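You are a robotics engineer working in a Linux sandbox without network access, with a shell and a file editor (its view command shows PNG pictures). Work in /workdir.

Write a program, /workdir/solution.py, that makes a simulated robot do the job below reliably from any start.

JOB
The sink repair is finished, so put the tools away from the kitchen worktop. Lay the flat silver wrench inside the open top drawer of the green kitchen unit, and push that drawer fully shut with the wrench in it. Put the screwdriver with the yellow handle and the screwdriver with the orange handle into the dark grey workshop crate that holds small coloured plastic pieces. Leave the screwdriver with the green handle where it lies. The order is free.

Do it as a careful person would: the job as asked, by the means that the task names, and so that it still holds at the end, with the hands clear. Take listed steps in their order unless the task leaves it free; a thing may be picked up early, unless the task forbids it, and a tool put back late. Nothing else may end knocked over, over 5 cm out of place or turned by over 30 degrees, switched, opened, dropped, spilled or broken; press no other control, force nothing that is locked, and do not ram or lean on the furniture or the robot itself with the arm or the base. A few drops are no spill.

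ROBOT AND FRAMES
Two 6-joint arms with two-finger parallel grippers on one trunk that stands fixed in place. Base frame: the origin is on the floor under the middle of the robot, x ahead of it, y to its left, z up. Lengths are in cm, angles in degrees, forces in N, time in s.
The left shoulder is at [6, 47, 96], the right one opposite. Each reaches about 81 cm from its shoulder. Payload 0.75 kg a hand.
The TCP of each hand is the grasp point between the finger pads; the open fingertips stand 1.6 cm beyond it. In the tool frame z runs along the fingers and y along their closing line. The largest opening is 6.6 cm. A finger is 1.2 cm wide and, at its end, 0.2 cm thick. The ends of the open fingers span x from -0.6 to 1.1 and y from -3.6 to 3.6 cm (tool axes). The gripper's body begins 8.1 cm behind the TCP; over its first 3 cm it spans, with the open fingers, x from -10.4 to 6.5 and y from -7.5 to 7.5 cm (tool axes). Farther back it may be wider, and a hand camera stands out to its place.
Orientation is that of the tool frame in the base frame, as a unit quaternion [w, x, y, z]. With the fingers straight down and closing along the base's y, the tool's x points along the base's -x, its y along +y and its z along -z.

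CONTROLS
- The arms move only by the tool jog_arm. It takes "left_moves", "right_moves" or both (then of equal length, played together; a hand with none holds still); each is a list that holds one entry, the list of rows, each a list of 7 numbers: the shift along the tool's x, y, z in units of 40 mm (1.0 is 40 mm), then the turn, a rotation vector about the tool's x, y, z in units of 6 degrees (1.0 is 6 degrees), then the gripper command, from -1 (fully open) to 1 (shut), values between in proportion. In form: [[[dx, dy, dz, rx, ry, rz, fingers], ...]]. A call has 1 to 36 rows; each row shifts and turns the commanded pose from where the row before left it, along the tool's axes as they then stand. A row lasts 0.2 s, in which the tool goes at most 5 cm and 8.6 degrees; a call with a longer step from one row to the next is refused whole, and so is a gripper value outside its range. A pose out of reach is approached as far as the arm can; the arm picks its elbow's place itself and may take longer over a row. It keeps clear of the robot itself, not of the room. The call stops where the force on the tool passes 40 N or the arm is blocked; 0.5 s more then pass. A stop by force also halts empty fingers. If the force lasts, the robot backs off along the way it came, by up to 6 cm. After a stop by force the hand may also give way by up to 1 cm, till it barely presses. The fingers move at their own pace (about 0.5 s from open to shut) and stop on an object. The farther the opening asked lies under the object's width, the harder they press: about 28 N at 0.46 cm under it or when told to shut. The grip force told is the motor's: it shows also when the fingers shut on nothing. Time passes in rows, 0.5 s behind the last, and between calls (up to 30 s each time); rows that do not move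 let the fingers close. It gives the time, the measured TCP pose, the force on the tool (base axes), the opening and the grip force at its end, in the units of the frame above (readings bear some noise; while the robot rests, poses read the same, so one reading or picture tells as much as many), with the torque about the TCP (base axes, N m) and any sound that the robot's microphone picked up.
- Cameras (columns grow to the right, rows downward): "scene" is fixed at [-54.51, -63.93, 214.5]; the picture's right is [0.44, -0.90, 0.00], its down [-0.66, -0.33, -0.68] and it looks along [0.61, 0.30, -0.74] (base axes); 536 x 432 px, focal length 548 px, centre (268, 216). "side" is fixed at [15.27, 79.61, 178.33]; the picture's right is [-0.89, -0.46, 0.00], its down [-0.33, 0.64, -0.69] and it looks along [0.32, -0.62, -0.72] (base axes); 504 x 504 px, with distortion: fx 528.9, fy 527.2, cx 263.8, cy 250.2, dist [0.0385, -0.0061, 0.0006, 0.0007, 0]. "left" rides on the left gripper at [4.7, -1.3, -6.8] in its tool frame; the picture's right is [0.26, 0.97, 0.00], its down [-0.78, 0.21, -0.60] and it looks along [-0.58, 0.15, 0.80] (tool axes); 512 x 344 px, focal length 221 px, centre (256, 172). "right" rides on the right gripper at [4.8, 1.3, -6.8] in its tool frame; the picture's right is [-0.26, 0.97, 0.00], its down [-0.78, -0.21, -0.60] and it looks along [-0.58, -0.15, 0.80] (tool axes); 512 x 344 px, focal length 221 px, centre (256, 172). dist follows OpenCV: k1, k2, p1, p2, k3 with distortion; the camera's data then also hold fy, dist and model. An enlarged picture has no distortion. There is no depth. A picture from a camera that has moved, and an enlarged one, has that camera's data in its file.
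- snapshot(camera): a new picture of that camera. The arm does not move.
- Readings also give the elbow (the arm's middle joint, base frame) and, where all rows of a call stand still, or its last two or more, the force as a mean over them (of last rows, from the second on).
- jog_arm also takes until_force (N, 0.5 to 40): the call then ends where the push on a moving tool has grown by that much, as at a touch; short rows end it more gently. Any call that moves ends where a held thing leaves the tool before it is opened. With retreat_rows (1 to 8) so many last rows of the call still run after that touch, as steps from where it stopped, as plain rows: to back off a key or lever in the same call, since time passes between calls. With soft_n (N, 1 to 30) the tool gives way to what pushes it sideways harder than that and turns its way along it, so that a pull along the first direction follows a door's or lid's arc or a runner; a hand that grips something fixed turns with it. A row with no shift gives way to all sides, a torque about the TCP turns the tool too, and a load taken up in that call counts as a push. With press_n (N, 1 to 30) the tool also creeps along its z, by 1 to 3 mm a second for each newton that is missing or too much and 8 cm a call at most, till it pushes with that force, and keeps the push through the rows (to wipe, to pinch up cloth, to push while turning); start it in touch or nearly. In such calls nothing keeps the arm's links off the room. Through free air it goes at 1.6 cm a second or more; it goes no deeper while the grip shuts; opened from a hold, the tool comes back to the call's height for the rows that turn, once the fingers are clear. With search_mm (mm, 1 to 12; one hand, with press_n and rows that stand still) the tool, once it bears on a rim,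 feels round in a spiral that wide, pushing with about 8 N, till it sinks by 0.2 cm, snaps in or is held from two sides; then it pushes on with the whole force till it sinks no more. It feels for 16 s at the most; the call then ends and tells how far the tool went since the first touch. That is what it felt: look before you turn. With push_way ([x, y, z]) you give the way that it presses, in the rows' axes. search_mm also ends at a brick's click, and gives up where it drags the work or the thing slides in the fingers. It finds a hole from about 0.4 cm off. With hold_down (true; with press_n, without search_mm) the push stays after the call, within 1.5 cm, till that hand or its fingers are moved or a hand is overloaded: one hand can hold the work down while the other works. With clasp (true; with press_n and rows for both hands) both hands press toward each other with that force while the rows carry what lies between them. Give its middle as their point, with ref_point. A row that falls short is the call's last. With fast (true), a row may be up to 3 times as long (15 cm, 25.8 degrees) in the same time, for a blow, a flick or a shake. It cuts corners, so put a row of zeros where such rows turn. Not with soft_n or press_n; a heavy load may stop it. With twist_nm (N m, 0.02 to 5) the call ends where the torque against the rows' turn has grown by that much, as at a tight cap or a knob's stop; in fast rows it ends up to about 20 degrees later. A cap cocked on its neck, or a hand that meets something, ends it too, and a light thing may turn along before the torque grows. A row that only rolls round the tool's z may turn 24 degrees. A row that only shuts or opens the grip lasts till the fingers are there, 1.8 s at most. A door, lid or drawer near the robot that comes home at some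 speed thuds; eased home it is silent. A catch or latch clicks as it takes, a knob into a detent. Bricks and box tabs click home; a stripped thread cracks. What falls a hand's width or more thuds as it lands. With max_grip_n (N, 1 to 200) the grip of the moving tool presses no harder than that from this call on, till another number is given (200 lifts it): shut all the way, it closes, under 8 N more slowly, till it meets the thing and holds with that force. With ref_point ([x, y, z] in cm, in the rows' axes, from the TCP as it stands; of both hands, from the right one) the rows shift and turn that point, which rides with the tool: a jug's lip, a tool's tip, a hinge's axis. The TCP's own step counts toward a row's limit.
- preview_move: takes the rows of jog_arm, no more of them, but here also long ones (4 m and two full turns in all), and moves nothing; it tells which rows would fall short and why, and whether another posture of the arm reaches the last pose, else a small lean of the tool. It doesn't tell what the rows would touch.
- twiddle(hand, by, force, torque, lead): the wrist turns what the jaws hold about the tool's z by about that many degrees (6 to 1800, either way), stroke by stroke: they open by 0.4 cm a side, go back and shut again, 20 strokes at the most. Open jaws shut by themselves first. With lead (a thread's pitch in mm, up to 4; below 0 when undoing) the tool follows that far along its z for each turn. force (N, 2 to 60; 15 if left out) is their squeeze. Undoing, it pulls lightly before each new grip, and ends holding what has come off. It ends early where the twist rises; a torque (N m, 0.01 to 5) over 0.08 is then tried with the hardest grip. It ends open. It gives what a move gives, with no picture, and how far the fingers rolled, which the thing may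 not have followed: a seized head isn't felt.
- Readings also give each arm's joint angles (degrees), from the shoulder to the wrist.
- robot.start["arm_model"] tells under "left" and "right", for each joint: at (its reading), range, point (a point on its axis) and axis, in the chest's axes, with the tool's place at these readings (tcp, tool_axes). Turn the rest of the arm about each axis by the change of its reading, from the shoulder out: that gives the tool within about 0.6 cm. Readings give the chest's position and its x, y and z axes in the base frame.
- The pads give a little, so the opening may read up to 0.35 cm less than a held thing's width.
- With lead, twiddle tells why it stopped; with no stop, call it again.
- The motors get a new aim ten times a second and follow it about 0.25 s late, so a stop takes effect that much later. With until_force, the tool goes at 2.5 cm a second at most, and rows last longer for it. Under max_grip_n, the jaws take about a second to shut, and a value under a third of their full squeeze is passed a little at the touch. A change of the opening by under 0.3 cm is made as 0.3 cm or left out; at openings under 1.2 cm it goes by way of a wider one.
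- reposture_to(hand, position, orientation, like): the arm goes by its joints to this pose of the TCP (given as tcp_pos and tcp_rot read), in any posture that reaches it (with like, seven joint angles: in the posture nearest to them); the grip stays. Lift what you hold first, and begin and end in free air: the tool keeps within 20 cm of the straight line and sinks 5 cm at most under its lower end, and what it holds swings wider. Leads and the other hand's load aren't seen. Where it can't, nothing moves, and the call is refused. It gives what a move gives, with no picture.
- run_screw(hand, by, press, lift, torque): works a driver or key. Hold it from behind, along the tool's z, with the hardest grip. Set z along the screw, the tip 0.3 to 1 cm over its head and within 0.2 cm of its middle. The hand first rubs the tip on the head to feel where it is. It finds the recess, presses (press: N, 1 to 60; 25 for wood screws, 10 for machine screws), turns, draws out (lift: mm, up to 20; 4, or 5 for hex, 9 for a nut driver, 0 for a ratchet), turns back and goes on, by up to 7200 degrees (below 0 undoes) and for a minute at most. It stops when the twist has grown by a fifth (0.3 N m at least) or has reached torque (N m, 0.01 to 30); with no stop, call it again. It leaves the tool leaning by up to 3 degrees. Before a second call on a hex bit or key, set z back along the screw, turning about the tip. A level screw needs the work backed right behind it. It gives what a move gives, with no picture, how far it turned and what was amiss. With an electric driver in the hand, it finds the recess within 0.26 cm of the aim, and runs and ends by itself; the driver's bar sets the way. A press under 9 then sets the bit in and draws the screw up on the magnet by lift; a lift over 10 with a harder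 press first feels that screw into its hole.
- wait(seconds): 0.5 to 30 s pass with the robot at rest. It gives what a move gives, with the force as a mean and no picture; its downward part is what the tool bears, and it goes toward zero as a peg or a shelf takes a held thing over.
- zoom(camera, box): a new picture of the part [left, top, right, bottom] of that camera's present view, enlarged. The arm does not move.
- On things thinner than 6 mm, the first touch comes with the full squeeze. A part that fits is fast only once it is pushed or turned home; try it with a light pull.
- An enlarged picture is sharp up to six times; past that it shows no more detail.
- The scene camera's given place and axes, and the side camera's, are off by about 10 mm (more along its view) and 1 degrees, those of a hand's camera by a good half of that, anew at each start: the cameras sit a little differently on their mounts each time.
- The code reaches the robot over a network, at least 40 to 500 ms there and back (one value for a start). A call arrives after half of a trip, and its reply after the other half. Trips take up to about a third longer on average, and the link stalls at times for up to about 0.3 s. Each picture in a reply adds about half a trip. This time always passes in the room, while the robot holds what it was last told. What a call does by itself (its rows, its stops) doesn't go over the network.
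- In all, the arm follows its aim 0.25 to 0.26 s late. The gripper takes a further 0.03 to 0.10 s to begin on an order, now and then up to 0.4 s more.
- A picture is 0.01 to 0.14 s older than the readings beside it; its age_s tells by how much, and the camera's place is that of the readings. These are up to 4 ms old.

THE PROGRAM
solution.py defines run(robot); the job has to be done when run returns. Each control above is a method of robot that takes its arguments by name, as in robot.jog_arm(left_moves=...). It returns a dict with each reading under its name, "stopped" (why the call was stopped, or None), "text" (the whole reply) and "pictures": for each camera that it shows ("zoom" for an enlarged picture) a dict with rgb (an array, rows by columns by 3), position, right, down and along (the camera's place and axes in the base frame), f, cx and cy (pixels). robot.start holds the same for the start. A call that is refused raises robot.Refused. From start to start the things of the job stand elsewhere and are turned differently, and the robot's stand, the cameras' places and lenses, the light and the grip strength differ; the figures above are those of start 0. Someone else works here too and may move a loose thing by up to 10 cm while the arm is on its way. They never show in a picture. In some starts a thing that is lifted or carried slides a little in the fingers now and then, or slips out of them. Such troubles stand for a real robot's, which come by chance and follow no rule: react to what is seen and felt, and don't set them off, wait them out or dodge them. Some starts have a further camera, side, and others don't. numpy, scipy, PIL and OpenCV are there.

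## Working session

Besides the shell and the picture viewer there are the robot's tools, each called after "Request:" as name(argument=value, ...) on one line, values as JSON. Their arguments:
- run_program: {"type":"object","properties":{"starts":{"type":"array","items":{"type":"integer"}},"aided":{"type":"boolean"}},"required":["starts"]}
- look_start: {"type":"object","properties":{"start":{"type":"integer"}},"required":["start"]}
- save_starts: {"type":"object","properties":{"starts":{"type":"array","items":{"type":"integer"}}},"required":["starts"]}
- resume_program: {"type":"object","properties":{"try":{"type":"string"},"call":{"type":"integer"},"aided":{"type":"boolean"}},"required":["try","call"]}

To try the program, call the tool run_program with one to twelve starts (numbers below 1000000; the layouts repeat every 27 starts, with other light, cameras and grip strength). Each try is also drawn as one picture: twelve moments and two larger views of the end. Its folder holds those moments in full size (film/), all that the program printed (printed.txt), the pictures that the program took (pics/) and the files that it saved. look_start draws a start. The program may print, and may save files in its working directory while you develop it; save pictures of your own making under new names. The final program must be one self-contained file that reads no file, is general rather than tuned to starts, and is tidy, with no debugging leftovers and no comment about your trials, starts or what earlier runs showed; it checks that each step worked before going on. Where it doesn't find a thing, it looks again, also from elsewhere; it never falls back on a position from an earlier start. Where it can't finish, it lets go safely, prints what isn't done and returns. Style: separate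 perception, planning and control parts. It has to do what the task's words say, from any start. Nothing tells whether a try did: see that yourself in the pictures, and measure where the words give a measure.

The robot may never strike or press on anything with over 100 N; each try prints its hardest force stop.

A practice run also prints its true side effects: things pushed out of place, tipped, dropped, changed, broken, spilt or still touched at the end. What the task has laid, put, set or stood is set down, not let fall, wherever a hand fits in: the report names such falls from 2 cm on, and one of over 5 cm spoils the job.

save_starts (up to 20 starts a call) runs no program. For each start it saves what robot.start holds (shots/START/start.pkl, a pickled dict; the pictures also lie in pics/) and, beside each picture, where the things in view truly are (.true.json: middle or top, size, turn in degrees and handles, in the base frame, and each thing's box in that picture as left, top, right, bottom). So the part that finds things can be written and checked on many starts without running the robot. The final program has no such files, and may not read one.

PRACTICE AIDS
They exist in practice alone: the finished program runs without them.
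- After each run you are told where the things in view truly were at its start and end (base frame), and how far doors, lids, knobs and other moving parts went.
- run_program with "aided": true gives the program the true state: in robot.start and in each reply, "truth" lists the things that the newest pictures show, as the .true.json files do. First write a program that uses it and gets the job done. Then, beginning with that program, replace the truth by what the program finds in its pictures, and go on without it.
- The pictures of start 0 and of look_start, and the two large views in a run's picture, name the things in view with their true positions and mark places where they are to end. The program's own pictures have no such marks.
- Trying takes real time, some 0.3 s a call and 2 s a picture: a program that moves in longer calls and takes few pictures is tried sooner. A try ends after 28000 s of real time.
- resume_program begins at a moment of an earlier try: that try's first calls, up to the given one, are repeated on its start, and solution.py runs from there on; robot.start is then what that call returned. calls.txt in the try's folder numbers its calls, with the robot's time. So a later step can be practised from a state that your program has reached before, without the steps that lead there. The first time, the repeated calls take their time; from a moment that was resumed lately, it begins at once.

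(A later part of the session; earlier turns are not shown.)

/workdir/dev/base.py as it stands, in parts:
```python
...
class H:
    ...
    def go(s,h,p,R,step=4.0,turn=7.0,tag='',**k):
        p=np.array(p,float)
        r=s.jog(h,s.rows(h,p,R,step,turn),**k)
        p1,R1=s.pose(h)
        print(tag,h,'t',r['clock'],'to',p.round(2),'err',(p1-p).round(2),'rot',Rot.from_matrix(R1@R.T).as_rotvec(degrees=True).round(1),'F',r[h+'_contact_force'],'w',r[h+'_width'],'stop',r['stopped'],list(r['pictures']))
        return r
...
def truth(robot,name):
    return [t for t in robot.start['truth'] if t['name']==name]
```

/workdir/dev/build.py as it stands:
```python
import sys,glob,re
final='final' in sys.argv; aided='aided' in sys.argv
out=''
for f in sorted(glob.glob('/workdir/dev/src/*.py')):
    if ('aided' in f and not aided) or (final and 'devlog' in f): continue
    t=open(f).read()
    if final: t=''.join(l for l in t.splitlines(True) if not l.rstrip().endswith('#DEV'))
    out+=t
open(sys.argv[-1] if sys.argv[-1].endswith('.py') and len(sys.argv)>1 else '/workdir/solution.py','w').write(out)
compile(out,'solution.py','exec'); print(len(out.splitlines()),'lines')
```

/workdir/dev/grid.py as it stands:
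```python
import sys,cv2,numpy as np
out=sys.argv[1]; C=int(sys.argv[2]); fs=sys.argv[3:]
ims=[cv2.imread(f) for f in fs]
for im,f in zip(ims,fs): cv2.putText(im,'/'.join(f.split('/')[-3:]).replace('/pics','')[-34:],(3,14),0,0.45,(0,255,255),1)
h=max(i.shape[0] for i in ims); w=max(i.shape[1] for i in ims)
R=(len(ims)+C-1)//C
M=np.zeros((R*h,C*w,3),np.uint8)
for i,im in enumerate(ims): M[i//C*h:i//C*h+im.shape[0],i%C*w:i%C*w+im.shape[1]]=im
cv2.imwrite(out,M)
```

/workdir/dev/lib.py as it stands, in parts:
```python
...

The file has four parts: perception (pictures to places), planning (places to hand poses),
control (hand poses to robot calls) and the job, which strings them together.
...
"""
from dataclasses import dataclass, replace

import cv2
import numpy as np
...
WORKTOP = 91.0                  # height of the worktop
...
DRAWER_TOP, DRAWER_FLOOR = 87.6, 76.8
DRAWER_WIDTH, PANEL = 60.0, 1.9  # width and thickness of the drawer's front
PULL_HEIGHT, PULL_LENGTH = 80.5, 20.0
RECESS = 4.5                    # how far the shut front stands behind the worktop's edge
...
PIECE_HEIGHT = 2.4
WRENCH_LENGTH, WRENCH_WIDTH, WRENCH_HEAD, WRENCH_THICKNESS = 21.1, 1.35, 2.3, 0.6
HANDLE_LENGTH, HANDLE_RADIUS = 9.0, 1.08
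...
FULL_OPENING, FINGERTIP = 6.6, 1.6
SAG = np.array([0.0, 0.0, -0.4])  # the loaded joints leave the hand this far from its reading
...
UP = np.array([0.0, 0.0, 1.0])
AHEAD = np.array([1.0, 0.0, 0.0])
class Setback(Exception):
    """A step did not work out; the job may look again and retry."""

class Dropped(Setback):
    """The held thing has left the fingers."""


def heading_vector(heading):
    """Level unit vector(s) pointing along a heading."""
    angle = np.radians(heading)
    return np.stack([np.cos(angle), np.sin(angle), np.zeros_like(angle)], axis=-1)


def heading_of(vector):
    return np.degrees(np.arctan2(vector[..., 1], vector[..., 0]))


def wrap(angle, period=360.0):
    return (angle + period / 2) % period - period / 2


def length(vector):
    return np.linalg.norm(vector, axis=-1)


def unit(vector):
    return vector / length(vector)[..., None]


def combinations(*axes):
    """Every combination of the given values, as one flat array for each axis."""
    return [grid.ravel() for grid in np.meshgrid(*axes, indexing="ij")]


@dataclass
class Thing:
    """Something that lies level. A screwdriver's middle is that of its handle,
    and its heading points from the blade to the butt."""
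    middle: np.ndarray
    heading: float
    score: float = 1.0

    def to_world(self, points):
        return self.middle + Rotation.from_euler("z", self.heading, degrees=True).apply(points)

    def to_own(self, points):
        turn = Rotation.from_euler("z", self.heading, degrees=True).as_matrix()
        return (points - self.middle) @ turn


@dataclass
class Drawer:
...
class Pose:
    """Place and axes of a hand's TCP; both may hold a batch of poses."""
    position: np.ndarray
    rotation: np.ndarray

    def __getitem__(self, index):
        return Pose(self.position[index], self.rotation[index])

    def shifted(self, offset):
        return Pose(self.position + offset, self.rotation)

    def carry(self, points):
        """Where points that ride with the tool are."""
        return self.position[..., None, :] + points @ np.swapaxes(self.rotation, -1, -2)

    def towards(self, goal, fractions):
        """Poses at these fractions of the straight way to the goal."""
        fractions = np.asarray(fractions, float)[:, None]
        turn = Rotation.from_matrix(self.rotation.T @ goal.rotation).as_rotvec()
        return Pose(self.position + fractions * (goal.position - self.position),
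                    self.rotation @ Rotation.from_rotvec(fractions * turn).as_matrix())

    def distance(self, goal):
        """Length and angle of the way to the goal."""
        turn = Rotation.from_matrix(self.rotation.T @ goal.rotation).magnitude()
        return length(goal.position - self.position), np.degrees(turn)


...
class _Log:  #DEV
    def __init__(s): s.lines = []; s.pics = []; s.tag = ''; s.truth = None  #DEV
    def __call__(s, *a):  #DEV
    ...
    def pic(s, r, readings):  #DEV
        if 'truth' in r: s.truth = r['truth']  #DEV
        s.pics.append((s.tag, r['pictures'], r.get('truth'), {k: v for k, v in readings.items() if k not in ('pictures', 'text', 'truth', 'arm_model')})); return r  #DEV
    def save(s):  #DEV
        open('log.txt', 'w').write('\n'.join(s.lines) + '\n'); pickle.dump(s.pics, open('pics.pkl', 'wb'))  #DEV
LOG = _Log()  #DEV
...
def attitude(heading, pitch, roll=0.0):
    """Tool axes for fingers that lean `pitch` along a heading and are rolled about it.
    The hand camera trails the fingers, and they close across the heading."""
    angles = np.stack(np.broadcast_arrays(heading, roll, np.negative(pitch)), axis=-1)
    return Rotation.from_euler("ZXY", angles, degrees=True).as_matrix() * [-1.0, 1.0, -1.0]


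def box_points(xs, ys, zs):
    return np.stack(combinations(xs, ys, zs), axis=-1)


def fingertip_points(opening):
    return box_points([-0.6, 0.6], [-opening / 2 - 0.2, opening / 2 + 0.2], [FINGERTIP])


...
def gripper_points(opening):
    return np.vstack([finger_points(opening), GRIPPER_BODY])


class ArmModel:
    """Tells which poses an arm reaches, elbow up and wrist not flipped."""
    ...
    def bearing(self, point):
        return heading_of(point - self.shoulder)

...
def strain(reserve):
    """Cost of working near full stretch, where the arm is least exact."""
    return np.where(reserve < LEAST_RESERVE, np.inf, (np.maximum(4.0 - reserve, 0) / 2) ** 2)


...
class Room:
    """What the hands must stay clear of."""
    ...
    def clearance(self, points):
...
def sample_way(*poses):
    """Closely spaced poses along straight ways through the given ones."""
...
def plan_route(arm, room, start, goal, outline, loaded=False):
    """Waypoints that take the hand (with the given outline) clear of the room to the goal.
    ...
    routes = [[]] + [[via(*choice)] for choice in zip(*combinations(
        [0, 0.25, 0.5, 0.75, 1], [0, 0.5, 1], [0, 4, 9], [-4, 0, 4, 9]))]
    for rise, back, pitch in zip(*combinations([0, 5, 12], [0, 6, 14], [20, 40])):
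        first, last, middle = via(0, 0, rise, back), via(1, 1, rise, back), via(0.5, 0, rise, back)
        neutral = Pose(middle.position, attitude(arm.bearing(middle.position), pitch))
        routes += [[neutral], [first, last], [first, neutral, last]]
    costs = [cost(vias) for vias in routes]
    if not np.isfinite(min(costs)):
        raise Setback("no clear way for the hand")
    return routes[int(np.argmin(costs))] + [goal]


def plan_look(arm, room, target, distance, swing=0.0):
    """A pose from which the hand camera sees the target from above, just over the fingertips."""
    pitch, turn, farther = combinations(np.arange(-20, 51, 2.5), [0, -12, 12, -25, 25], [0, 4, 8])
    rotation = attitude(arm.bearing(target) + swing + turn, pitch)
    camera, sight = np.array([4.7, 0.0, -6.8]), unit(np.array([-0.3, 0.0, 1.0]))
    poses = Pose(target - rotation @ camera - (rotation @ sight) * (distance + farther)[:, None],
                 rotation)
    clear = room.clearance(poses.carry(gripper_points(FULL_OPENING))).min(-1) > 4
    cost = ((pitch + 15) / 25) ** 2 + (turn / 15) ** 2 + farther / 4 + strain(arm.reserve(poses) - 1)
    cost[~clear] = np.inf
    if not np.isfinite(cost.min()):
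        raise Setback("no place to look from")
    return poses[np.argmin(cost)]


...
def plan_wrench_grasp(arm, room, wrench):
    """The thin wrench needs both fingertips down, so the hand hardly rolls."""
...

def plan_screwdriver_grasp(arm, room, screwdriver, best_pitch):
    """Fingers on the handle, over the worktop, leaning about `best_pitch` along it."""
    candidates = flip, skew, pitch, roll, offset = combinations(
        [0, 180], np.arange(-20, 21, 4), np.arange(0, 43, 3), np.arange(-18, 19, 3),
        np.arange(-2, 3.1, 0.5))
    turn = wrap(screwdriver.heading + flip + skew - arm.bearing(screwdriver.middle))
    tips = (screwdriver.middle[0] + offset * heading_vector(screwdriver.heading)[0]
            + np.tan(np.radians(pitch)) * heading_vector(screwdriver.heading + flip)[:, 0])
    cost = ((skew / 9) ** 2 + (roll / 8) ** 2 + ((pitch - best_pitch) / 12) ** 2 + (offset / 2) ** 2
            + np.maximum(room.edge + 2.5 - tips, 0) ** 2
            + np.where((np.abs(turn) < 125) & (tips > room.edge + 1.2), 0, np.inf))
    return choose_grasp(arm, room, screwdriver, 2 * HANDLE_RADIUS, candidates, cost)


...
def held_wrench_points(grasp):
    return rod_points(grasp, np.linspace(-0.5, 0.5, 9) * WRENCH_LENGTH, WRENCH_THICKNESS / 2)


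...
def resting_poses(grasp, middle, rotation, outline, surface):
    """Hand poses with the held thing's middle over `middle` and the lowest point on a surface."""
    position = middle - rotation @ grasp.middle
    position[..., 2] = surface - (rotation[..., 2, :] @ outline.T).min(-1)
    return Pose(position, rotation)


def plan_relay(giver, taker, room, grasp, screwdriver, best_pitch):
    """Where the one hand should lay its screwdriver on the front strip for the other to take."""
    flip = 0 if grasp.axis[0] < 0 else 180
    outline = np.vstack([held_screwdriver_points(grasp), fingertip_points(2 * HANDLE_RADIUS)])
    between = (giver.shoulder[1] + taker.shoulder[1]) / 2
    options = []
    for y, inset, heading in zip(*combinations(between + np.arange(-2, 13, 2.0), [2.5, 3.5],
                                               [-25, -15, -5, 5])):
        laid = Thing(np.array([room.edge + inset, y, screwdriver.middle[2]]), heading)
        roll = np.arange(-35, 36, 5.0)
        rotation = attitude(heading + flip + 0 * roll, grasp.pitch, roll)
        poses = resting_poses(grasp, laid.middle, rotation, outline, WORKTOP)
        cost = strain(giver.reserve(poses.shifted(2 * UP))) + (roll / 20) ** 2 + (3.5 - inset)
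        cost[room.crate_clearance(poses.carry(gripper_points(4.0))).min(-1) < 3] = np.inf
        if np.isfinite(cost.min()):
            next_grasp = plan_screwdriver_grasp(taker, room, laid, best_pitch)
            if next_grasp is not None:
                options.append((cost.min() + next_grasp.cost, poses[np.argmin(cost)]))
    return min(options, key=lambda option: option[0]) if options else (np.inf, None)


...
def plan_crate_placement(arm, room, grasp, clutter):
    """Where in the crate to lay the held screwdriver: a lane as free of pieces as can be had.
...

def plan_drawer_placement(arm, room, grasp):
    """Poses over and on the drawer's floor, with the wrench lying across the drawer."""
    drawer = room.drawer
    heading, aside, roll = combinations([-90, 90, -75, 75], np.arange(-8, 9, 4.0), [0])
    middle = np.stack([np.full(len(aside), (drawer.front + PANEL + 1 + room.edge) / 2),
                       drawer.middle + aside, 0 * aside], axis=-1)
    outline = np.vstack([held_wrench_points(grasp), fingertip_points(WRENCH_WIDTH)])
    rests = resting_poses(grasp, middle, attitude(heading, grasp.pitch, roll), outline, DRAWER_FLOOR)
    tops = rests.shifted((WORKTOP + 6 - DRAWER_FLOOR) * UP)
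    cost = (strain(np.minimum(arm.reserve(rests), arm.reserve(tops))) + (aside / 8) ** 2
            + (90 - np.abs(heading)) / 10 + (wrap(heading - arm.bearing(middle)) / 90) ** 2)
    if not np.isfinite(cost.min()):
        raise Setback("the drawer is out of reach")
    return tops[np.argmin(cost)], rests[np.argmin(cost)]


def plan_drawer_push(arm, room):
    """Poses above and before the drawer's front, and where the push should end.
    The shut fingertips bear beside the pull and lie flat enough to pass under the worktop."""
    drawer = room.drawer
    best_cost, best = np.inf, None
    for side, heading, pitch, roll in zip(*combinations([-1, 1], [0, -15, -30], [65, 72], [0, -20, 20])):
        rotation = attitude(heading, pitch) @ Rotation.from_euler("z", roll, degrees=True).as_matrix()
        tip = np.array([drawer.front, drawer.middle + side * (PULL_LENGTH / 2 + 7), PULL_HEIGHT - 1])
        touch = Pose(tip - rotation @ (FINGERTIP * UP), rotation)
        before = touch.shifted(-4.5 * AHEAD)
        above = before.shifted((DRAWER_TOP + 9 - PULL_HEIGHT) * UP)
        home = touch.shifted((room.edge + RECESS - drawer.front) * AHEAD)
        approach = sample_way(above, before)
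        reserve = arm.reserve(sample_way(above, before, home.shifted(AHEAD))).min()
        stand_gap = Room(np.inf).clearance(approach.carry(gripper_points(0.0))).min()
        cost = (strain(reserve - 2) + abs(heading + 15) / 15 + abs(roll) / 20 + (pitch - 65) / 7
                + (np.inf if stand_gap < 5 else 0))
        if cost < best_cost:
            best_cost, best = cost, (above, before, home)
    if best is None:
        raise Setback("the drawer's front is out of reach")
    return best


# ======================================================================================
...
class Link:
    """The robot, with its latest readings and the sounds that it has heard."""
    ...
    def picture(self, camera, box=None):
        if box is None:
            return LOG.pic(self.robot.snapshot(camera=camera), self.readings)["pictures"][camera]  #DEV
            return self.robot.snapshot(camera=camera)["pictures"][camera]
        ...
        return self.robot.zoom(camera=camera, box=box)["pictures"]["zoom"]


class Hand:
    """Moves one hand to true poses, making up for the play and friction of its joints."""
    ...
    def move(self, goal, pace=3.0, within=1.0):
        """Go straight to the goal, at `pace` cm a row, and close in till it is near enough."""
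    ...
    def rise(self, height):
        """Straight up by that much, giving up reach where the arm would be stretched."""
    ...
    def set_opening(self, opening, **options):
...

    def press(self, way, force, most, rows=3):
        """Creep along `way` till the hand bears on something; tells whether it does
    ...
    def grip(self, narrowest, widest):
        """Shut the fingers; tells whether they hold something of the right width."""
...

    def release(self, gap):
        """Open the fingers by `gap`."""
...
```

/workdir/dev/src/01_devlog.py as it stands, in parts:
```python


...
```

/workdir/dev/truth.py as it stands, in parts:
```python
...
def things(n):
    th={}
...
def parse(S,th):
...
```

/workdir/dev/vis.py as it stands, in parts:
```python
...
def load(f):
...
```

```bash
cd /workdir && rm -f dev/g.png; python3 dev/grid.py dev/g.png 3 shots/{1,2,3,4,5,6}/pics/000_right.png shots/{1,2,3}/pics/000_left.png; ls runs/*/pics | head -80
```

```text
runs/003_start0/pics:
000_left.json
000_left.png
000_right.json
000_right.png
000_scene.json
000_scene.png
000_side.json
000_side.png
009_right.json
009_right.png
015_right.json
015_right.png
016_zoom.json
016_zoom.png
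020_right.json
020_right.png
023_right.json
023_right.png
025_right.json
025_right.png
027_right.json
027_right.png
028_zoom.json
028_zoom.png

runs/004_start13/pics:
000_left.json
000_left.png
000_right.json
000_right.png
000_scene.json
000_scene.png
000_side.json
000_side.png
003_zoom.json
003_zoom.png
006_zoom.json
006_zoom.png
009_zoom.json
009_zoom.png
010_zoom.json
010_zoom.png
011_zoom.json
011_zoom.png
038_left.json
038_left.png

runs/005_start21/pics:
000_left.json
000_left.png
000_right.json
000_right.png
000_scene.json
000_scene.png
000_side.json
000_side.png
003_right.json
003_right.png
007_right.json
007_right.png
008_zoom.json
008_zoom.png
012_zoom.json
012_zoom.png
014_right.json
014_right.png
018_right.json
018_right.png
021_right.json
021_right.png
029_right.json
029_right.png
031_right.json
031_right.png
036_right.json
036_right.png
040_right.json
040_right.png
041_zoom.json
```

View /workdir/dev/g.png

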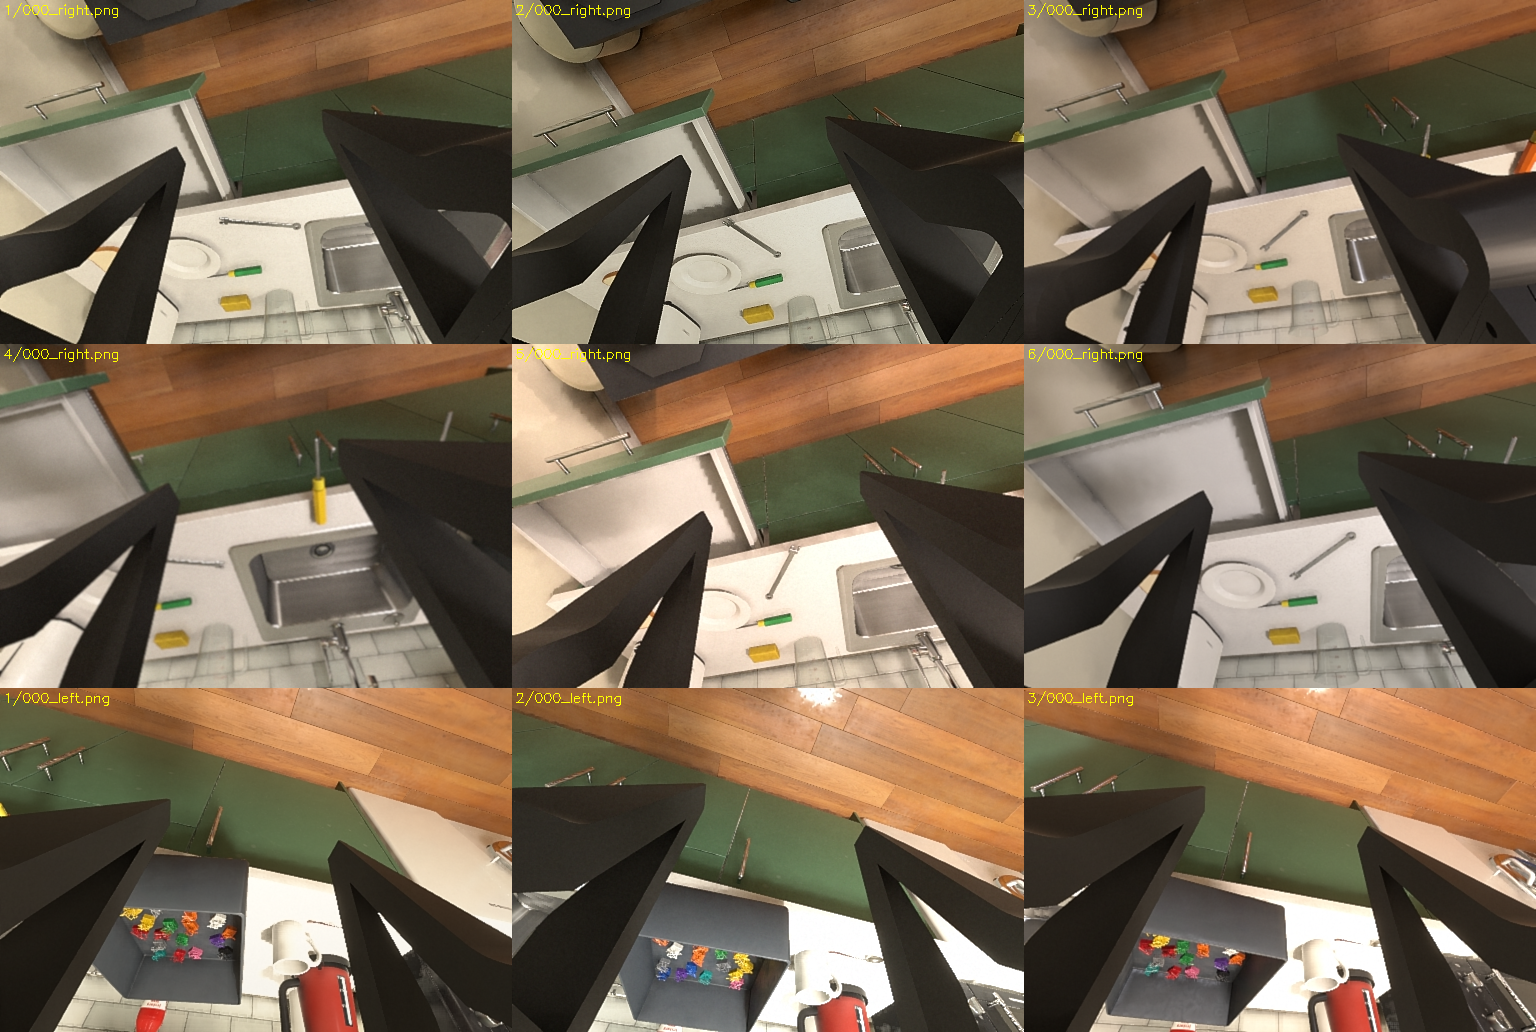

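```bash
cd /workdir && cat > dev/src/10_views.py <<'E'


# ======================================================================================
# Perception: cameras
# ======================================================================================

@dataclass
class View:
    """A picture and the camera that took it; `hidden` marks the pixels that fingers cover."""
    rgb: np.ndarray
    position: np.ndarray
    axes: np.ndarray    # columns: right, down, along
    focal: float
    centre: np.ndarray
    hidden: np.ndarray

    @classmethod
    def of(cls, picture):
        axes = np.column_stack([picture[name] for name in ("right", "down", "along")])
        return cls(picture["rgb"], np.array(picture["position"], float),
                   Rotation.from_matrix(axes).as_matrix(), picture["f"],
                   np.array([picture["cx"], picture["cy"]]) - 0.5,
                   np.zeros(picture["rgb"].shape[:2], bool))

    def pixels(self, points):
        local = (points - self.position) @ self.axes
        return self.centre + self.focal * local[..., :2] / np.maximum(local[..., 2:], 0.01)

    def rays(self, pixels):
        flat = (pixels - self.centre) / self.focal
        return unit(np.concatenate([flat, np.ones_like(flat[..., :1])], axis=-1) @ self.axes.T)

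    def sample(self, image, points):
        """The image's values where these points show, and whether they do show."""
        column, row = np.moveaxis(self.pixels(points), -1, 0)
        shown = ndimage.map_coordinates(~self.hidden, [row, column], order=0)
        layers = [ndimage.map_coordinates(layer, [row, column], order=1)
                  for layer in np.moveaxis(np.atleast_3d(image), -1, 0)]
        return np.stack(layers, axis=-1).reshape(row.shape + image.shape[2:]), shown


def straight_edges(view):
    """For each straight edge in the picture: the normal of its plane through the camera,
    the ray to its middle and its length in pixels."""
    grey = np.uint8(255 * (cv2.cvtColor(view.rgb, cv2.COLOR_RGB2GRAY) / 255) ** 0.7)
    found = cv2.createLineSegmentDetector(cv2.LSD_REFINE_STD, 0.8, 0.6, 1.2).detect(grey)[0]
    ends = np.zeros((0, 2, 2)) if found is None else found.reshape(-1, 2, 2)
    keep = length(ends[:, 1] - ends[:, 0]) > 12
    for share in (0.25, 0.5, 0.75):
        column, row = (share * ends[:, 0] + (1 - share) * ends[:, 1]).T
        keep &= ndimage.map_coordinates(~view.hidden, [row, column], order=0)
    first, last = view.rays(ends[keep, 0]), view.rays(ends[keep, 1])
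    return unit(np.cross(first, last)), unit(first + last), length(ends[keep, 1] - ends[keep, 0])


def levelling_turn(view, doubt):
    """The turn of the camera, of about `doubt` degrees, that lines the picture's straight
    edges up with the axes of the kitchen."""
    normals, middles, lengths = straight_edges(view)
    doubt = np.radians(doubt)
    leverage = np.sqrt(np.clip(1 - middles ** 2, 0.03, 1))
    noise, weight = np.radians(0.25) + 0.35 / lengths, np.minimum(lengths, 80)

    def merit(turns, tolerance):
        turned = normals @ np.swapaxes(Rotation.from_rotvec(turns).as_matrix(), -1, -2)
        misfit = np.abs(turned / leverage).min(-1)
        return (np.exp(-0.5 * (misfit / tolerance) ** 2) @ weight
                - 12 * np.sum(turns ** 2, axis=-1) / doubt ** 2)

    def refine(turn):
        for step in range(12):
            turned = Rotation.from_rotvec(turn).apply(normals)
            axis = np.eye(3)[np.abs(turned / leverage).argmin(-1)] / leverage
            misfit, slope = np.sum(turned * axis, axis=-1), np.cross(turned, axis)
            tolerance = np.hypot(noise, doubt / 4 * 0.6 ** step)
            trust = np.exp(-0.5 * (misfit / tolerance / 1.5) ** 2) / tolerance ** 2
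            turn = turn - np.linalg.solve((slope.T * trust) @ slope + np.eye(3) / doubt ** 2,
                                          slope.T @ (trust * misfit) + turn / doubt ** 2)
        return turn

    trials = np.stack(combinations(*[np.arange(-5, 6) * doubt / 2] * 3), axis=-1)
    order = np.argsort(-merit(trials, np.hypot(noise, doubt / 4)))
    turns = np.array([refine(turn) for turn in trials[order[:6]]])
    return Rotation.from_rotvec(turns[np.argmax(merit(turns, noise))]).as_matrix()


def fixed_view(picture):
    view = View.of(picture)
    return replace(view, axes=levelling_turn(view, 1.0) @ view.axes)


class HandCamera:
    """Makes true views of a hand's pictures, which are taken with the fingers open.
    What stays dark in all of them is the fingers, and their tips tell how the camera sits."""

    TIPS = np.array([[0.3, -3.3, FINGERTIP], [0.3, 3.3, FINGERTIP]])

    def __init__(self, picture):
        self.brightest = picture["rgb"].max(-1)

    def _fingers(self):
        dark = cv2.GaussianBlur(self.brightest, (0, 0), 1.0) < 0.45 * np.percentile(self.brightest, 85)
        labels, _ = ndimage.label(ndimage.binary_opening(dark, iterations=2, border_value=1))
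        rooted = np.concatenate([labels[-1], labels[:, 0], labels[:, -1]])
        return np.isin(labels, rooted[rooted > 0])

    def _mount_offset(self, view, hand, fingers):
        """How far the camera sits from its given place, in tool axes."""
        pixels = np.argwhere(fingers)[:, ::-1]
        normal, target = 0.01 * np.eye(3), np.zeros(3)
        for tip in self.TIPS:
            expected, root = view.pixels(hand.carry(np.array([tip, tip + [0.0, 0.1 * tip[1], -1.0]])))
            near = pixels[length(pixels - expected) < 55]
            if not len(near):
                return np.zeros(3)
            ray = view.rays(near[np.argmax(near @ (expected - root))]) @ hand.rotation
            across = np.eye(3) - np.outer(ray, ray)
            normal += across
            target += across @ (tip - (view.position - hand.position) @ hand.rotation)
        offset = np.linalg.solve(normal, target)
        return offset if length(offset) < 2.2 else np.zeros(3)

    def view(self, picture, hand, play):
        """The view, and the turn from the tool's axes as read (`hand`) to the true ones."""
        self.brightest = np.maximum(self.brightest, picture["rgb"].max(-1))
        view, fingers = View.of(picture), self._fingers()
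        mount = (view.position - hand.position) @ hand.rotation + self._mount_offset(view, hand, fingers)
        view = replace(view, axes=hand.rotation @ play @ hand.rotation.T @ view.axes,
                       hidden=ndimage.binary_dilation(fingers, iterations=4))
        turn = levelling_turn(view, 3.0)
        tool = turn @ hand.rotation @ play
        return (replace(view, position=hand.position + SAG + tool @ mount, axes=turn @ view.axes),
                hand.rotation.T @ tool)
E
cat > dev/src/15_aided.py <<'E'


class Clutter:
    def __init__(self, view, crate):
        self.P = np.array([t['centre'] for t in LOG.truth if t['name'] == 'failed print'] + [[0, 0, 0]])
        for t in LOG.truth:
            if t['name'] == 'screwdriver':
                self.P = np.vstack([self.P, np.array(t['centre']) + np.outer(np.arange(-8, 9), heading_vector(t['yaw'] - 90.))])
    def at(self, p):
        from scipy.spatial import cKDTree
        return (cKDTree(self.P[:, :2]).query(p[..., :2])[0] < 1.7) * 1.0

def _named(n):
    if isinstance(LOG.truth, dict): LOG.truth = LOG.truth['things']
    return [t for t in LOG.truth if t['name'] == n]
EDGE = []
def find_edge(view, near=None):
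    if not EDGE: EDGE.append(round(min(t['centre'][0] for t in _named('screwdriver')) + 3))
    return EDGE[0]
def find_crate(view, edge, near=None):
    for t in _named('scrap crate'): return Thing(np.array(t['centre']), wrap(t['yaw'], 180))
def find_drawer(view, edge):
    for t in _named('top kitchen unit drawer'):
        if t['now'] > 2: return Drawer(t['handles'][0][0] + 3.6, t['centre'][1])
def find_wrench(view, zone):
    for t in _named('ten millimeter wrench'):
        if zone.holds(np.array(t['centre'])) and abs(t['centre'][2] - zone.height) < 5: return Thing(np.array(t['centre']), wrap(t['yaw'] + 90., 180))
def find_screwdriver(view, zone, colour):
    for t in _named('screwdriver'):
        h = t['yaw'] - 90.; th = Thing(np.array(t['centre']) + 4.5 * heading_vector(h), h)
        rgb, shown = view.sample(view.rgb.astype(float), th.to_world(box_points(np.arange(-3, 5), np.arange(-2, 2.1, .25), [0.])))
        rgb = rgb[shown & (rgb[:, 0] > 2 * rgb[:, 2]) & (rgb[:, 0] > 130)]
        if len(rgb) > 8 and zone.holds(th.middle) and (np.median(rgb[:, 1] / rgb[:, 0]) > 0.68) == (colour == 'yellow'): return th
E
python3 - <<'E'
import re
p='/workdir/dev/src/00_head.py'; t=open(p).read()
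t=t.replace('''@dataclass
class Pose:''','''@dataclass
class Zone:
    """A level rectangle in which to look for things."""
    low: np.ndarray     # least x and y
    high: np.ndarray
    height: float

    @classmethod
    def around(cls, point, reach, height):
        return cls(point[:2] - reach, point[:2] + reach, height)

    def holds(self, points):
        return ((points[..., :2] >= self.low) & (points[..., :2] <= self.high)).all(-1)


@dataclass
class Pose:''')
open(p,'w').write(t)
E
cat > dev/src/40_job.py <<'E'


# ======================================================================================
# The job
# ======================================================================================

@dataclass
class Tool:
    """How to find, grip and carry one of the tools."""
    name: str
    find: object        # (view, zone) -> Thing or None
    plan_grasp: object  # (arm, room, thing) -> Grasp or None
    outline: object     # grasp -> its points in tool axes
    widths: tuple       # least and greatest opening of a good grip
    approach: float     # opening with which the fingers come down
    period: float       # 180 if its two ends need not be told apart


def screwdriver(colour):
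    return Tool(f"{colour} screwdriver", partial(find_screwdriver, colour=colour),
                plan_screwdriver_grasp, held_screwdriver_points, (1.7, 2.7), 5.2, 360)


WRENCH = Tool("wrench", find_wrench, plan_wrench_grasp, held_wrench_points, (0.8, 1.9), 4.0, 180)


class Job:
    """The right hand serves the drawer and the left one the crate."""

    def __init__(self, robot):
        self.link = Link(robot)
        self.left, self.right = Hand(self.link, "left"), Hand(self.link, "right")
        self.cameras = {hand: HandCamera(robot.start["pictures"][hand.side])
                        for hand in (self.left, self.right)}
        self.room = None
        self.clutter = None
        self.way_back = {}  # for a loaded hand: its load's outline and the grasp that took it

    # ---- looking

    def overview(self):
        return fixed_view(self.link.picture("scene"))

    def glance(self, hand):
        """The view from where the open hand is."""
        view, hand.arm.play = self.cameras[hand].view(self.link.picture(hand.side),
                                                      hand.read_pose, hand.arm.play)
        LOG.view(view, hand)  #DEV
        return view

    def look(self, hand, target, distance=28.0, swing=0.0):
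        self.open(hand)
        self.travel(hand, plan_look(hand.arm, self.room, target, distance, swing))
        return self.glance(hand)

    def worktop(self, hand):
        """The part of the worktop that this hand might reach."""
        y = hand.arm.shoulder[1]
        return Zone(np.array([self.room.edge - 4, y - 68]), np.array([self.room.edge + 33, y + 68]), WORKTOP)

    def search(self, hand, name, find, guess, spots, distance):
        """Look at the guess, then at each spot, till `find` tells of something."""
        for swing in (0, 30, -30):
            for target in ([] if guess is None else [guess]) + (spots if swing == 0 else []):
                try:
                    found = find(self.look(hand, target, distance, swing))
                except OutOfReach:
                    continue
                if found is not None:
                    return found
        raise Setback(f"the {name} is not to be seen")

    def locate(self, hand, tool, guess=None):
        """Where the tool lies, as the hand's camera sees it from near by."""
        LOG.tag = 'locate ' + tool.name  #DEV
        zone = self.worktop(hand)
        if guess is None:
            guess = tool.find(self.overview(), zone)
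        spots = [np.array([self.room.edge + 10, hand.arm.shoulder[1] * (1 - share), WORKTOP])
                 for share in (0.3, 0.7, 1.1, -0.1)]
        thing = self.search(hand, tool.name, lambda view: tool.find(view, zone),
                            guess and guess.middle, spots, 28.0)
        if guess is None or length(thing.middle - guess.middle) > 6:
            thing = tool.find(self.look(hand, thing.middle), zone) or thing
        return thing

    def survey(self):
        """Find the worktop's edge and the crate, and let each camera see its fingers
        against the wall."""
        LOG.tag = 'survey'  #DEV
        view = self.overview()
        edge = find_edge(view)
        self.room = Room(edge, find_crate(view, edge))
        for hand in (self.left, self.right):
            self.travel(hand, plan_rest(hand.arm, 58))
            self.glance(hand)
        self.park(self.left)

    def survey_drawer(self):
        LOG.tag = 'drawer'  #DEV
        hand, room = self.right, self.room
        spots = [np.array([room.edge - 22, hand.arm.shoulder[1] + aside, DRAWER_TOP])
                 for aside in (-25, -45, -5)]
        guess = room.drawer and np.array([room.drawer.front + 5, room.drawer.middle, DRAWER_TOP])
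        room.drawer = self.search(hand, "open drawer", lambda view: find_drawer(view, room.edge),
                                  guess, spots, 45.0)

    def survey_crate(self):
        LOG.tag = 'crate'  #DEV
        hand, room = self.left, self.room

        def find(view):
            crate = find_crate(view, room.edge)
            return crate and (crate, Clutter(view, crate))

        spots = [np.array([room.edge + 18, hand.arm.shoulder[1] + aside, WORKTOP])
                 for aside in (0, -20, 20)]
        room.crate, self.clutter = self.search(hand, "crate", find, room.crate and room.crate.middle,
                                               spots, 42.0)

    # ---- moving

    def open(self, hand):
        if hand.opening < FULL_OPENING - 0.2:
            hand.set_opening(FULL_OPENING)

    def travel(self, hand, goal, within=1.0):
        outline = gripper_points(hand.opening)
        loaded = hand.held_width is not None
        if loaded:
            outline = np.vstack([outline, self.way_back[hand][0]])
        route = plan_route(hand.arm, self.room, hand.pose, goal, outline, loaded)
        for pose in route[:-1]:
            hand.move(pose, pace=2.0 if loaded else 3.0, within=1.5)
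        hand.move(goal, pace=2.0 if loaded else 3.0, within=within)

    def park(self, hand):
        self.travel(hand, plan_rest(hand.arm, 15), within=2.0)

    def approach(self, hand, tool, thing):
        """Bring the open hand over the thing and see that it still lies there."""
        for _ in range(5):
            grasp = tool.plan_grasp(hand.arm, self.room, thing)
            if grasp is None:
                raise OutOfReach(f"the {tool.name} is out of reach")
            LOG('grasp', tool.name, thing, 'pitch', grasp.pitch, 'skew', grasp.skew, 'cost', grasp.cost, grasp.pose.position)  #DEV
            self.travel(hand, grasp.hover, within=0.7)
            LOG.tag = 'hover ' + tool.name  #DEV
            seen = tool.find(self.glance(hand), Zone.around(thing.middle, 3.0, WORKTOP))
            LOG('hover saw', seen)  #DEV
            if seen is not None and abs(wrap(seen.heading - thing.heading, tool.period)) < 12:
                grasp = tool.plan_grasp(hand.arm, self.room, seen) or grasp
                if hand.pose.distance(grasp.hover)[1] > 15:
                    self.travel(hand, grasp.hover, within=0.7)
                return grasp
            hand.rise(3.0)
            thing = self.locate(hand, tool, thing)
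        raise Setback(f"the {tool.name} is not where it was seen")

    def pick(self, hand, tool, thing):
        """Grip the tool and lift it; a crosswise one is first turned by pinching it."""
        for _ in range(4):
            grasp = self.approach(hand, tool, thing)
            turning = abs(grasp.skew) > 22
            hand.set_opening(tool.approach + abs(grasp.skew) / 20)
            hand.move(grasp.pose.shifted(2.6 * UP), pace=1.0, within=0.5)
            hand.move(grasp.pose.shifted(0.9 * UP), pace=0.6, within=0.5)
            hand.press(-UP, 3, most=1.8)
            LOG('touch', hand.pose.position - grasp.pose.position)  #DEV
            if hand.pose.position[2] - grasp.pose.position[2] > 1.0:
                raise Setback("the fingers came down on something")
            hand.set_opening(tool.widths[1] + 0.3)
            if not turning:
                break
            hand.set_opening(tool.approach)
            hand.rise(4.0)
            thing = self.locate(hand, tool, thing)
        if not hand.grip(*tool.widths):
            raise Setback(f"the fingers missed the {tool.name}")
        self.way_back[hand] = tool.outline(grasp), grasp
        hand.rise(2.0)
        return grasp

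    def lay(self, hand, rest, slack):
        """Lower the load till it rests, at `rest` or up to `slack` cm higher, and let go."""
        hand.move(rest.shifted((slack + 0.6) * UP), pace=1.0, within=0.6)
        if not hand.press(-UP, 3, most=slack + 2.5):
            raise Setback("there is nothing under the load")
        LOG('laid', hand.pose.position - rest.position)  #DEV
        hand.release(1.2)
        hand.rise(3.0)

    def recover(self, hand):
        """Get the hand free and empty after a setback; a load goes back where it lay."""
        try:
            if hand.held_width is not None:
                grasp = self.way_back[hand][1]
                self.travel(hand, grasp.pose.shifted(3 * UP))
                self.lay(hand, grasp.pose, 0.5)
            elif self.room.clearance(hand.pose.carry(gripper_points(hand.opening))).min() < 3:
                hand.set_opening(min(hand.opening + 1.5, FULL_OPENING))
                hand.rise(4.0)
        except Setback as setback:
            print(f"While clearing the {hand.side} hand: {setback}.")

    # ---- the steps

    def stow_wrench(self):
        hand = self.right
        self.survey_drawer()
        grasp = self.pick(hand, WRENCH, self.locate(hand, WRENCH))
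        hand.rise(2.5)
        beside, top, rest = plan_drawer_placement(hand.arm, self.room, grasp)
        self.travel(hand, beside)
        hand.move(top, pace=2.0)
        hand.move(rest.shifted(3 * UP), pace=1.5)
        self.lay(hand, rest, 0.6)
        hand.move(top, pace=2.0, within=2.0)
        LOG.tag = 'check wrench'  #DEV
        spot = rest.carry(grasp.middle[None])[0]
        if find_wrench(self.look(hand, spot, 32.0), Zone.around(spot, 8.0, DRAWER_FLOOR)) is None:
            raise Setback("the wrench is not to be seen in the drawer")

    def shut_drawer(self):
        hand = self.right
        self.survey_drawer()
        above, before, home = plan_drawer_push(hand.arm, self.room)
        hand.set_opening(0.0)
        self.travel(hand, above)
        hand.move(before, pace=2.0)
        clicks = self.link.clicks
        for pose in sample_push(before, home.shifted(-2.5 * AHEAD)):
            hand.move(pose, pace=0.7, within=2.0)
        for force in (15, 28):
            hand.press(AHEAD, force, most=5.0)
            gap = home.position[0] - hand.pose.position[0]
            LOG('pushed', force, gap, self.link.clicks - clicks)  #DEV
            if gap < 1.2 and self.link.clicks > clicks:
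                break
        hand.move(hand.pose.shifted(-14 * AHEAD), pace=2.0, within=2.0)
        hand.move(hand.pose.shifted(16 * UP), within=2.0)
        self.room.drawer = None

    def relay(self, tool, thing):
        """The right hand shifts the screwdriver along the worktop into the left one's reach."""
        hand = self.right
        grasp = self.pick(hand, tool, self.locate(hand, tool, thing))
        rest = plan_relay(hand.arm, self.left.arm, self.room, grasp)
        LOG('relay', rest.position)  #DEV
        hand.move(rest.shifted(2.0 * UP), pace=1.0)
        self.lay(hand, rest, 0.3)
        self.park(hand)

    def stow_screwdriver(self, tool):
        hand = self.left
        self.survey_crate()
        thing = self.locate(hand, tool)
        grasp = tool.plan_grasp(hand.arm, self.room, thing)
        if grasp is None or grasp.cost > 5:
            self.park(hand)
            self.relay(tool, thing)
            thing = self.locate(hand, tool)
        grasp = self.pick(hand, tool, thing)
        cost, entry, rest = plan_crate_placement(hand.arm, self.room, grasp, self.clutter)
        LOG('crate placement', cost, rest and rest.position)  #DEV
        if rest is None:
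            raise Setback("there is no place for it in the crate")
        self.travel(hand, entry)
        LOG.tag = 'entry'; self.overview(); self.link.picture(hand.side)  #DEV
        self.lay(hand, rest, PIECE_HEIGHT)
        hand.move(entry, pace=2.0, within=2.0)

    def attempt(self, aim, step, tries=4):
        for _ in range(tries):
            try:
                LOG('=====', aim)  #DEV
                step()
                return True
            except Setback as setback:
                print(f"While trying to {aim}: {setback}.")
                LOG('SETBACK', setback)  #DEV
                for hand in (self.left, self.right):
                    self.recover(hand)
        print(f"Not done: {aim}.")
        return False


def run(robot):
    try: _run(robot)  #DEV
    finally: LOG.save()  #DEV
def _run(robot):  #DEV
    LOG.truth = robot.start.get('truth'); LOG.pic(robot.start, robot.start)  #DEV
    job = Job(robot)
    job.survey()
    if job.attempt("lay the wrench in the drawer", job.stow_wrench):
        job.attempt("shut the drawer", job.shut_drawer)
    job.park(job.right)
    for colour in ("orange", "yellow"):
        job.attempt(f"put the {colour} screwdriver into the crate",
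                    partial(job.stow_screwdriver, screwdriver(colour)))
    LOG.tag = 'end'; job.survey_crate()  #DEV
    job.park(job.left)
E
python3 - <<'E'
p='/workdir/dev/src/00_head.py'; t=open(p).read()
t=t.replace('from dataclasses import dataclass, replace\n','from dataclasses import dataclass, replace\nfrom functools import partial\n')
t=t.replace('''class Dropped(Setback):''','''class OutOfReach(Setback):
    """No pose or way serves the purpose."""


class Dropped(Setback):''')
open(p,'w').write(t)
p='/workdir/dev/src/01_devlog.py'; t=open(p).read()
t=t.replace("    def save(s):","""    def view(s, v, hand):  #DEV
        s('  view', len(s.pics) - 1, s.tag, hand.side, 'play', Rotation.from_matrix(hand.arm.play).as_rotvec(degrees=True), 'mount', (v.position - hand.pose.position) @ hand.pose.rotation); s.views[len(s.pics) - 1] = (v.position, v.axes, np.packbits(v.hidden))  #DEV
    def save(s):""").replace("s.truth = None","s.truth = None; s.views = {}").replace("pickle.dump(s.pics,","pickle.dump((s.pics, s.views),")
open(p,'w').write(t)
p='/workdir/dev/src/20_planning.py'; t=open(p).read()
t=t.replace('raise Setback(','raise OutOfReach(')
t=t.replace('def plan_screwdriver_grasp(arm, room, screwdriver, best_pitch):\n    """Fingers on the handle, over the worktop, leaning about `best_pitch` along it."""','def plan_screwdriver_grasp(arm, room, screwdriver):\n    """Fingers on the handle and over the worktop, leaning as the reach into the crate asks."""').replace('(pitch - best_pitch)','(pitch - 30)')
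t=t.replace('def plan_relay(giver, taker, room, grasp, screwdriver, best_pitch):','def plan_relay(giver, taker, room, grasp):').replace('screwdriver.middle[2]]), heading)','WORKTOP + HANDLE_RADIUS]), heading)').replace('room, laid, best_pitch)','room, laid)')
t=t.replace('''    return min(options, key=lambda option: option[0]) if options else (np.inf, None)''','''    if not options:
        raise OutOfReach("there is no place that both hands reach")
    return min(options, key=lambda option: option[0])[1]''')
t=t.replace('''def plan_look(''','''def plan_rest(arm, pitch):
    """A pose high before the arm's shoulder, clear of everything."""
    rotation = attitude(0, pitch)
    wrist = arm.shoulder + [22.0, 0.0, 40.0]
    return Pose(wrist + arm.hand * rotation[:, 2], rotation)


def plan_look(''')
a=t.index('def plan_drawer_placement')
t=t[:a]+'''def plan_drawer_placement(arm, room, grasp):
    """Poses over the worktop behind the drawer, over the drawer and on its floor,
    with the wrench lying across the drawer."""
    drawer = room.drawer
    heading, aside = combinations([-90, 90, -75, 75], np.arange(-8, 9, 4.0))
    middle = np.stack([np.full(len(aside), (drawer.front + PANEL + 1 + room.edge) / 2),
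                       drawer.middle + aside, 0 * aside], axis=-1)
    outline = np.vstack([held_wrench_points(grasp), fingertip_points(WRENCH_WIDTH)])
    rests = resting_poses(grasp, middle, attitude(heading, grasp.pitch), outline, DRAWER_FLOOR)
    tops = rests.shifted((WORKTOP + 5 - DRAWER_FLOOR) * UP)
    behind = tops.shifted((room.edge + 3 - middle[0, 0]) * AHEAD)
    cost = (strain(np.min([arm.reserve(poses) for poses in (rests, tops, behind)], axis=0))
            + ((aside - 4) / 8) ** 2 + (90 - np.abs(heading)) / 10
            + (wrap(heading - arm.bearing(middle)) / 90) ** 2)
    best = np.argmin(cost)
    if not np.isfinite(cost[best]):
        raise OutOfReach("the drawer is out of reach")
    return behind[best], tops[best], rests[best]


def sample_push(before, home):
    return before.towards(home, [0.5, 1.0])


def plan_drawer_push(arm, room):
    """Poses above and before the drawer's front, and where the push should end. The shut
    fingertips bear beside the pull and end lying flat enough to pass under the worktop."""
    drawer = room.drawer

    def pushing(x, y, heading, pitch):
        rotation = attitude(heading, pitch)
        return Pose(np.array([x, y, PULL_HEIGHT - 1]) - rotation @ (FINGERTIP * UP), rotation)

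    best_cost, best = np.inf, None
    for side, heading, pitch in zip(*combinations([-1, 1], [0, -15, -30, -45], [45, 55, 65])):
        y = drawer.middle + side * (PULL_LENGTH / 2 + 6)
        before = pushing(drawer.front - 4.0, y, heading, pitch)
        above = before.shifted((DRAWER_TOP + 8 - PULL_HEIGHT) * UP)
        home = pushing(room.edge + RECESS, y, max(heading, -15), 65)
        reserve = arm.reserve(sample_way(above, before, home.shifted(AHEAD))).min()
        stand_gap = Room(np.inf).clearance(sample_way(above, before).carry(gripper_points(0.0))).min()
        cost = (strain(reserve - 2) + abs(heading + 15) / 15 + (65 - pitch) / 20
                + (np.inf if stand_gap < 5 else 0))
        if cost < best_cost:
            best_cost, best = cost, (above, before, home)
    if best is None:
        raise OutOfReach("the drawer's front is out of reach")
    return best
'''
open(p,'w').write(t)
E
python3 dev/build.py aided dev/lib.py && cat > dev/t_push.py <<'E'
import sys,time,pickle,numpy as np
sys.path.insert(0,'/workdir/dev'); import truth, lib as S
np.set_printoptions(precision=1,suppress=True)
for n in map(int,sys.argv[1:]):
    st=pickle.load(open(f'shots/{n}/start.pkl','rb')); o=truth.parse(S,truth.things(n))
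    L,R=[S.ArmModel(st['arm_model'][k],np.array(st['chest position'])) for k in('left','right')]
    room=S.Room(o['edge'],o['crate'],o['drawer'])
    g=S.plan_wrench_grasp(R,room,o['wrench'])
    b,t,r=S.plan_drawer_placement(R,room,g)
    a,bf,h=S.plan_drawer_push(R,room)
    f=lambda p:(p.position,round(float(S.heading_of(-p.rotation[:,0]))),round(float(np.degrees(np.arccos(-p.rotation[2,2])))),round(float(R.reserve(p)),1))
    print(n,f(r),f(bf),f(h))
E
python3 dev/t_push.py 0 2 4 7 23 21
```

```text
1186 lines
0 (array([ 42.6, -68.4,  78.5]), -90, 21, 21.3) (array([ 21.9, -88.5,  80.2]), -15, 65, 20.9) (array([ 58.1, -88.5,  80.2]), -15, 65, 9.5)
2 (array([ 47.5, -64.3,  78.5]), -75, 21, 19.6) (array([ 26.9, -88.4,  80.2]), -15, 65, 20.8) (array([ 63.1, -88.4,  80.2]), -15, 65, 5.5)Traceback (most recent call last):
  File "/workdir/dev/t_push.py", line 10, in <module>
    a,bf,h=S.plan_drawer_push(R,room)
           ~~~~~~~~~~~~~~~~~~^^^^^^^^
  File "/workdir/dev/lib.py", line 748, in plan_drawer_push
    raise OutOfReach("the drawer's front is out of reach")
lib.OutOfReach: the drawer's front is out of reach
```

```bash
cd /workdir && cat > dev/t_push2.py <<'E'
import sys,time,pickle,numpy as np
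sys.path.insert(0,'/workdir/dev'); import truth, lib as S
from lib import *
np.set_printoptions(precision=1,suppress=True)
n=4
st=pickle.load(open(f'shots/{n}/start.pkl','rb')); o=truth.parse(S,truth.things(n))
arm=S.ArmModel(st['arm_model']['right'],np.array(st['chest position']))
room=S.Room(o['edge'],o['crate'],o['drawer']); drawer=room.drawer
def pushing(x, y, heading, pitch):
    rotation = attitude(heading, pitch)
    return Pose(np.array([x, y, PULL_HEIGHT - 1]) - rotation @ (FINGERTIP * UP), rotation)
for side, heading, pitch in zip(*combinations([-1, 1], [0, -15, -30], [35,45, 65])):
    y = drawer.middle + side * (PULL_LENGTH / 2 + 6)
    before = pushing(drawer.front - 4.0, y, heading, pitch)
    above = before.shifted((DRAWER_TOP + 8 - PULL_HEIGHT) * UP)
    home = pushing(room.edge + RECESS, y, max(heading, -15), 65)
    print(side,heading,pitch,np.array([arm.reserve(p) for p in (above,before,home)]),arm.reserve(sample_way(above, before, home)).min().round(1),Room(np.inf).clearance(sample_way(above, before).carry(gripper_points(0.0))).min().round(1))
E
python3 dev/t_push2.py
```

```text
-1 0 35 [  1.3   3.6 -19. ] -19.0 35.5
-1 0 45 [  1.8   3.6 -19. ] -19.0 35.4
-1 0 65 [  2.6  -2.5 -19. ] -19.3 35.4
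-1 -15 35 [  4.3   6.8 -12.5] -12.5 33.6
-1 -15 45 [  5.7   7.5 -12.5] -12.5 33.0
-1 -15 65 [  7.7   7.8 -12.5] -12.5 32.4
-1 -30 35 [  7.1   9.8 -12.5] -12.5 32.1
-1 -30 45 [  9.2  11.3 -12.5] -12.5 31.2
-1 -30 65 [ 12.5  12.7 -12.5] -12.5 28.7
1 0 35 [30.6 29.1 17.2] 17.1 4.0
1 0 45 [31.7 18.7 17.2] 14.0 3.5
1 0 65 [32.3  1.5 17.2] 0.4 3.4
1 -15 35 [33.2 21.6  2.9] 2.9 2.7
1 -15 45 [32.5 14.6  2.9] 2.9 1.6
1 -15 65 [26.3 -7.3  2.9] -8.9 0.4
1 -30 35 [31.8 14.1  2.9] 2.9 2.2
1 -30 45 [26.3  7.5  2.9] 0.5 0.7
1 -30 65 [17.   0.5  2.9] -8.3 0.0
```

```bash
cd /workdir && python3 - <<'E'
p='/workdir/dev/src/20_planning.py'; t=open(p).read()
t=t.replace("[0, -15, -30, -45], [45, 55, 65])","[15, 0, -15], [40, 52, 65])").replace("y, max(heading, -15), 65)","y, heading, 65)").replace("PULL_LENGTH / 2 + 6","PULL_LENGTH / 2 + 5").replace("abs(heading + 15) / 15 + (65 - pitch) / 20\n                + (np.inf if stand_gap < 5 else 0))","abs(heading) / 15 + (65 - pitch) / 20\n                + (np.inf if stand_gap < 4 else max(8 - stand_gap, 0)))")
open(p,'w').write(t)
E
python3 dev/build.py aided dev/lib.py; python3 dev/t_push.py 0 2 4 7 23 21 1 12; python3 dev/build.py aided
```

```text
1186 lines
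0 (array([ 42.6, -68.4,  78.5]), -90, 21, 21.3) (array([ 21.8, -87.9,  80.2]), 0, 65, 19.0) (array([ 58. , -87.9,  80.2]), 0, 65, 7.0)
2 (array([ 47.5, -64.3,  78.5]), -75, 21, 19.6) (array([ 26.9, -87.4,  80.2]), -15, 65, 19.0) (array([ 63.1, -87.4,  80.2]), -15, 65, 6.8)
4 (array([ 37.6, -79.5,  78.5]), -90, 15, 18.7) (array([ 16.9, -73.3,  80.2]), 15, 65, 8.6) (array([ 53.1, -73.3,  80.2]), 15, 65, 17.2)
7 (array([ 37.6, -66.7,  78.4]), -90, 42, 28.3) (array([ 16.8, -87.9,  80.2]), 0, 65, 18.5) (array([ 53. , -87.9,  80.2]), 0, 65, 10.0)
23 (array([ 42.6, -58. ,  78.5]), -90, 33, 24.0) (array([ 21.8, -77.9,  80.2]), 0, 65, 10.5) (array([ 58. , -77.9,  80.2]), 0, 65, 14.1)
21 (array([ 42.6, -67.8,  78.4]), -90, 42, 23.2) (array([ 21.8, -87.9,  80.2]), 0, 65, 19.0) (array([ 58. , -87.9,  80.2]), 0, 65, 7.0)
1 (array([ 42.6, -69.4,  78.5]), -90, 15, 20.1) (array([ 21.9, -92.4,  80.2]), -15, 65, 19.2) (array([ 58.1, -92.4,  80.2]), -15, 65, 6.6)
12 (array([ 42.6, -63.5,  78.5]), -90, 12, 21.9) (array([ 21.8, -82.8,  80.2]), 0, 65, 18.2) (array([ 58. , -82.8,  80.2]), 0, 65, 10.8)
1186 lines
```

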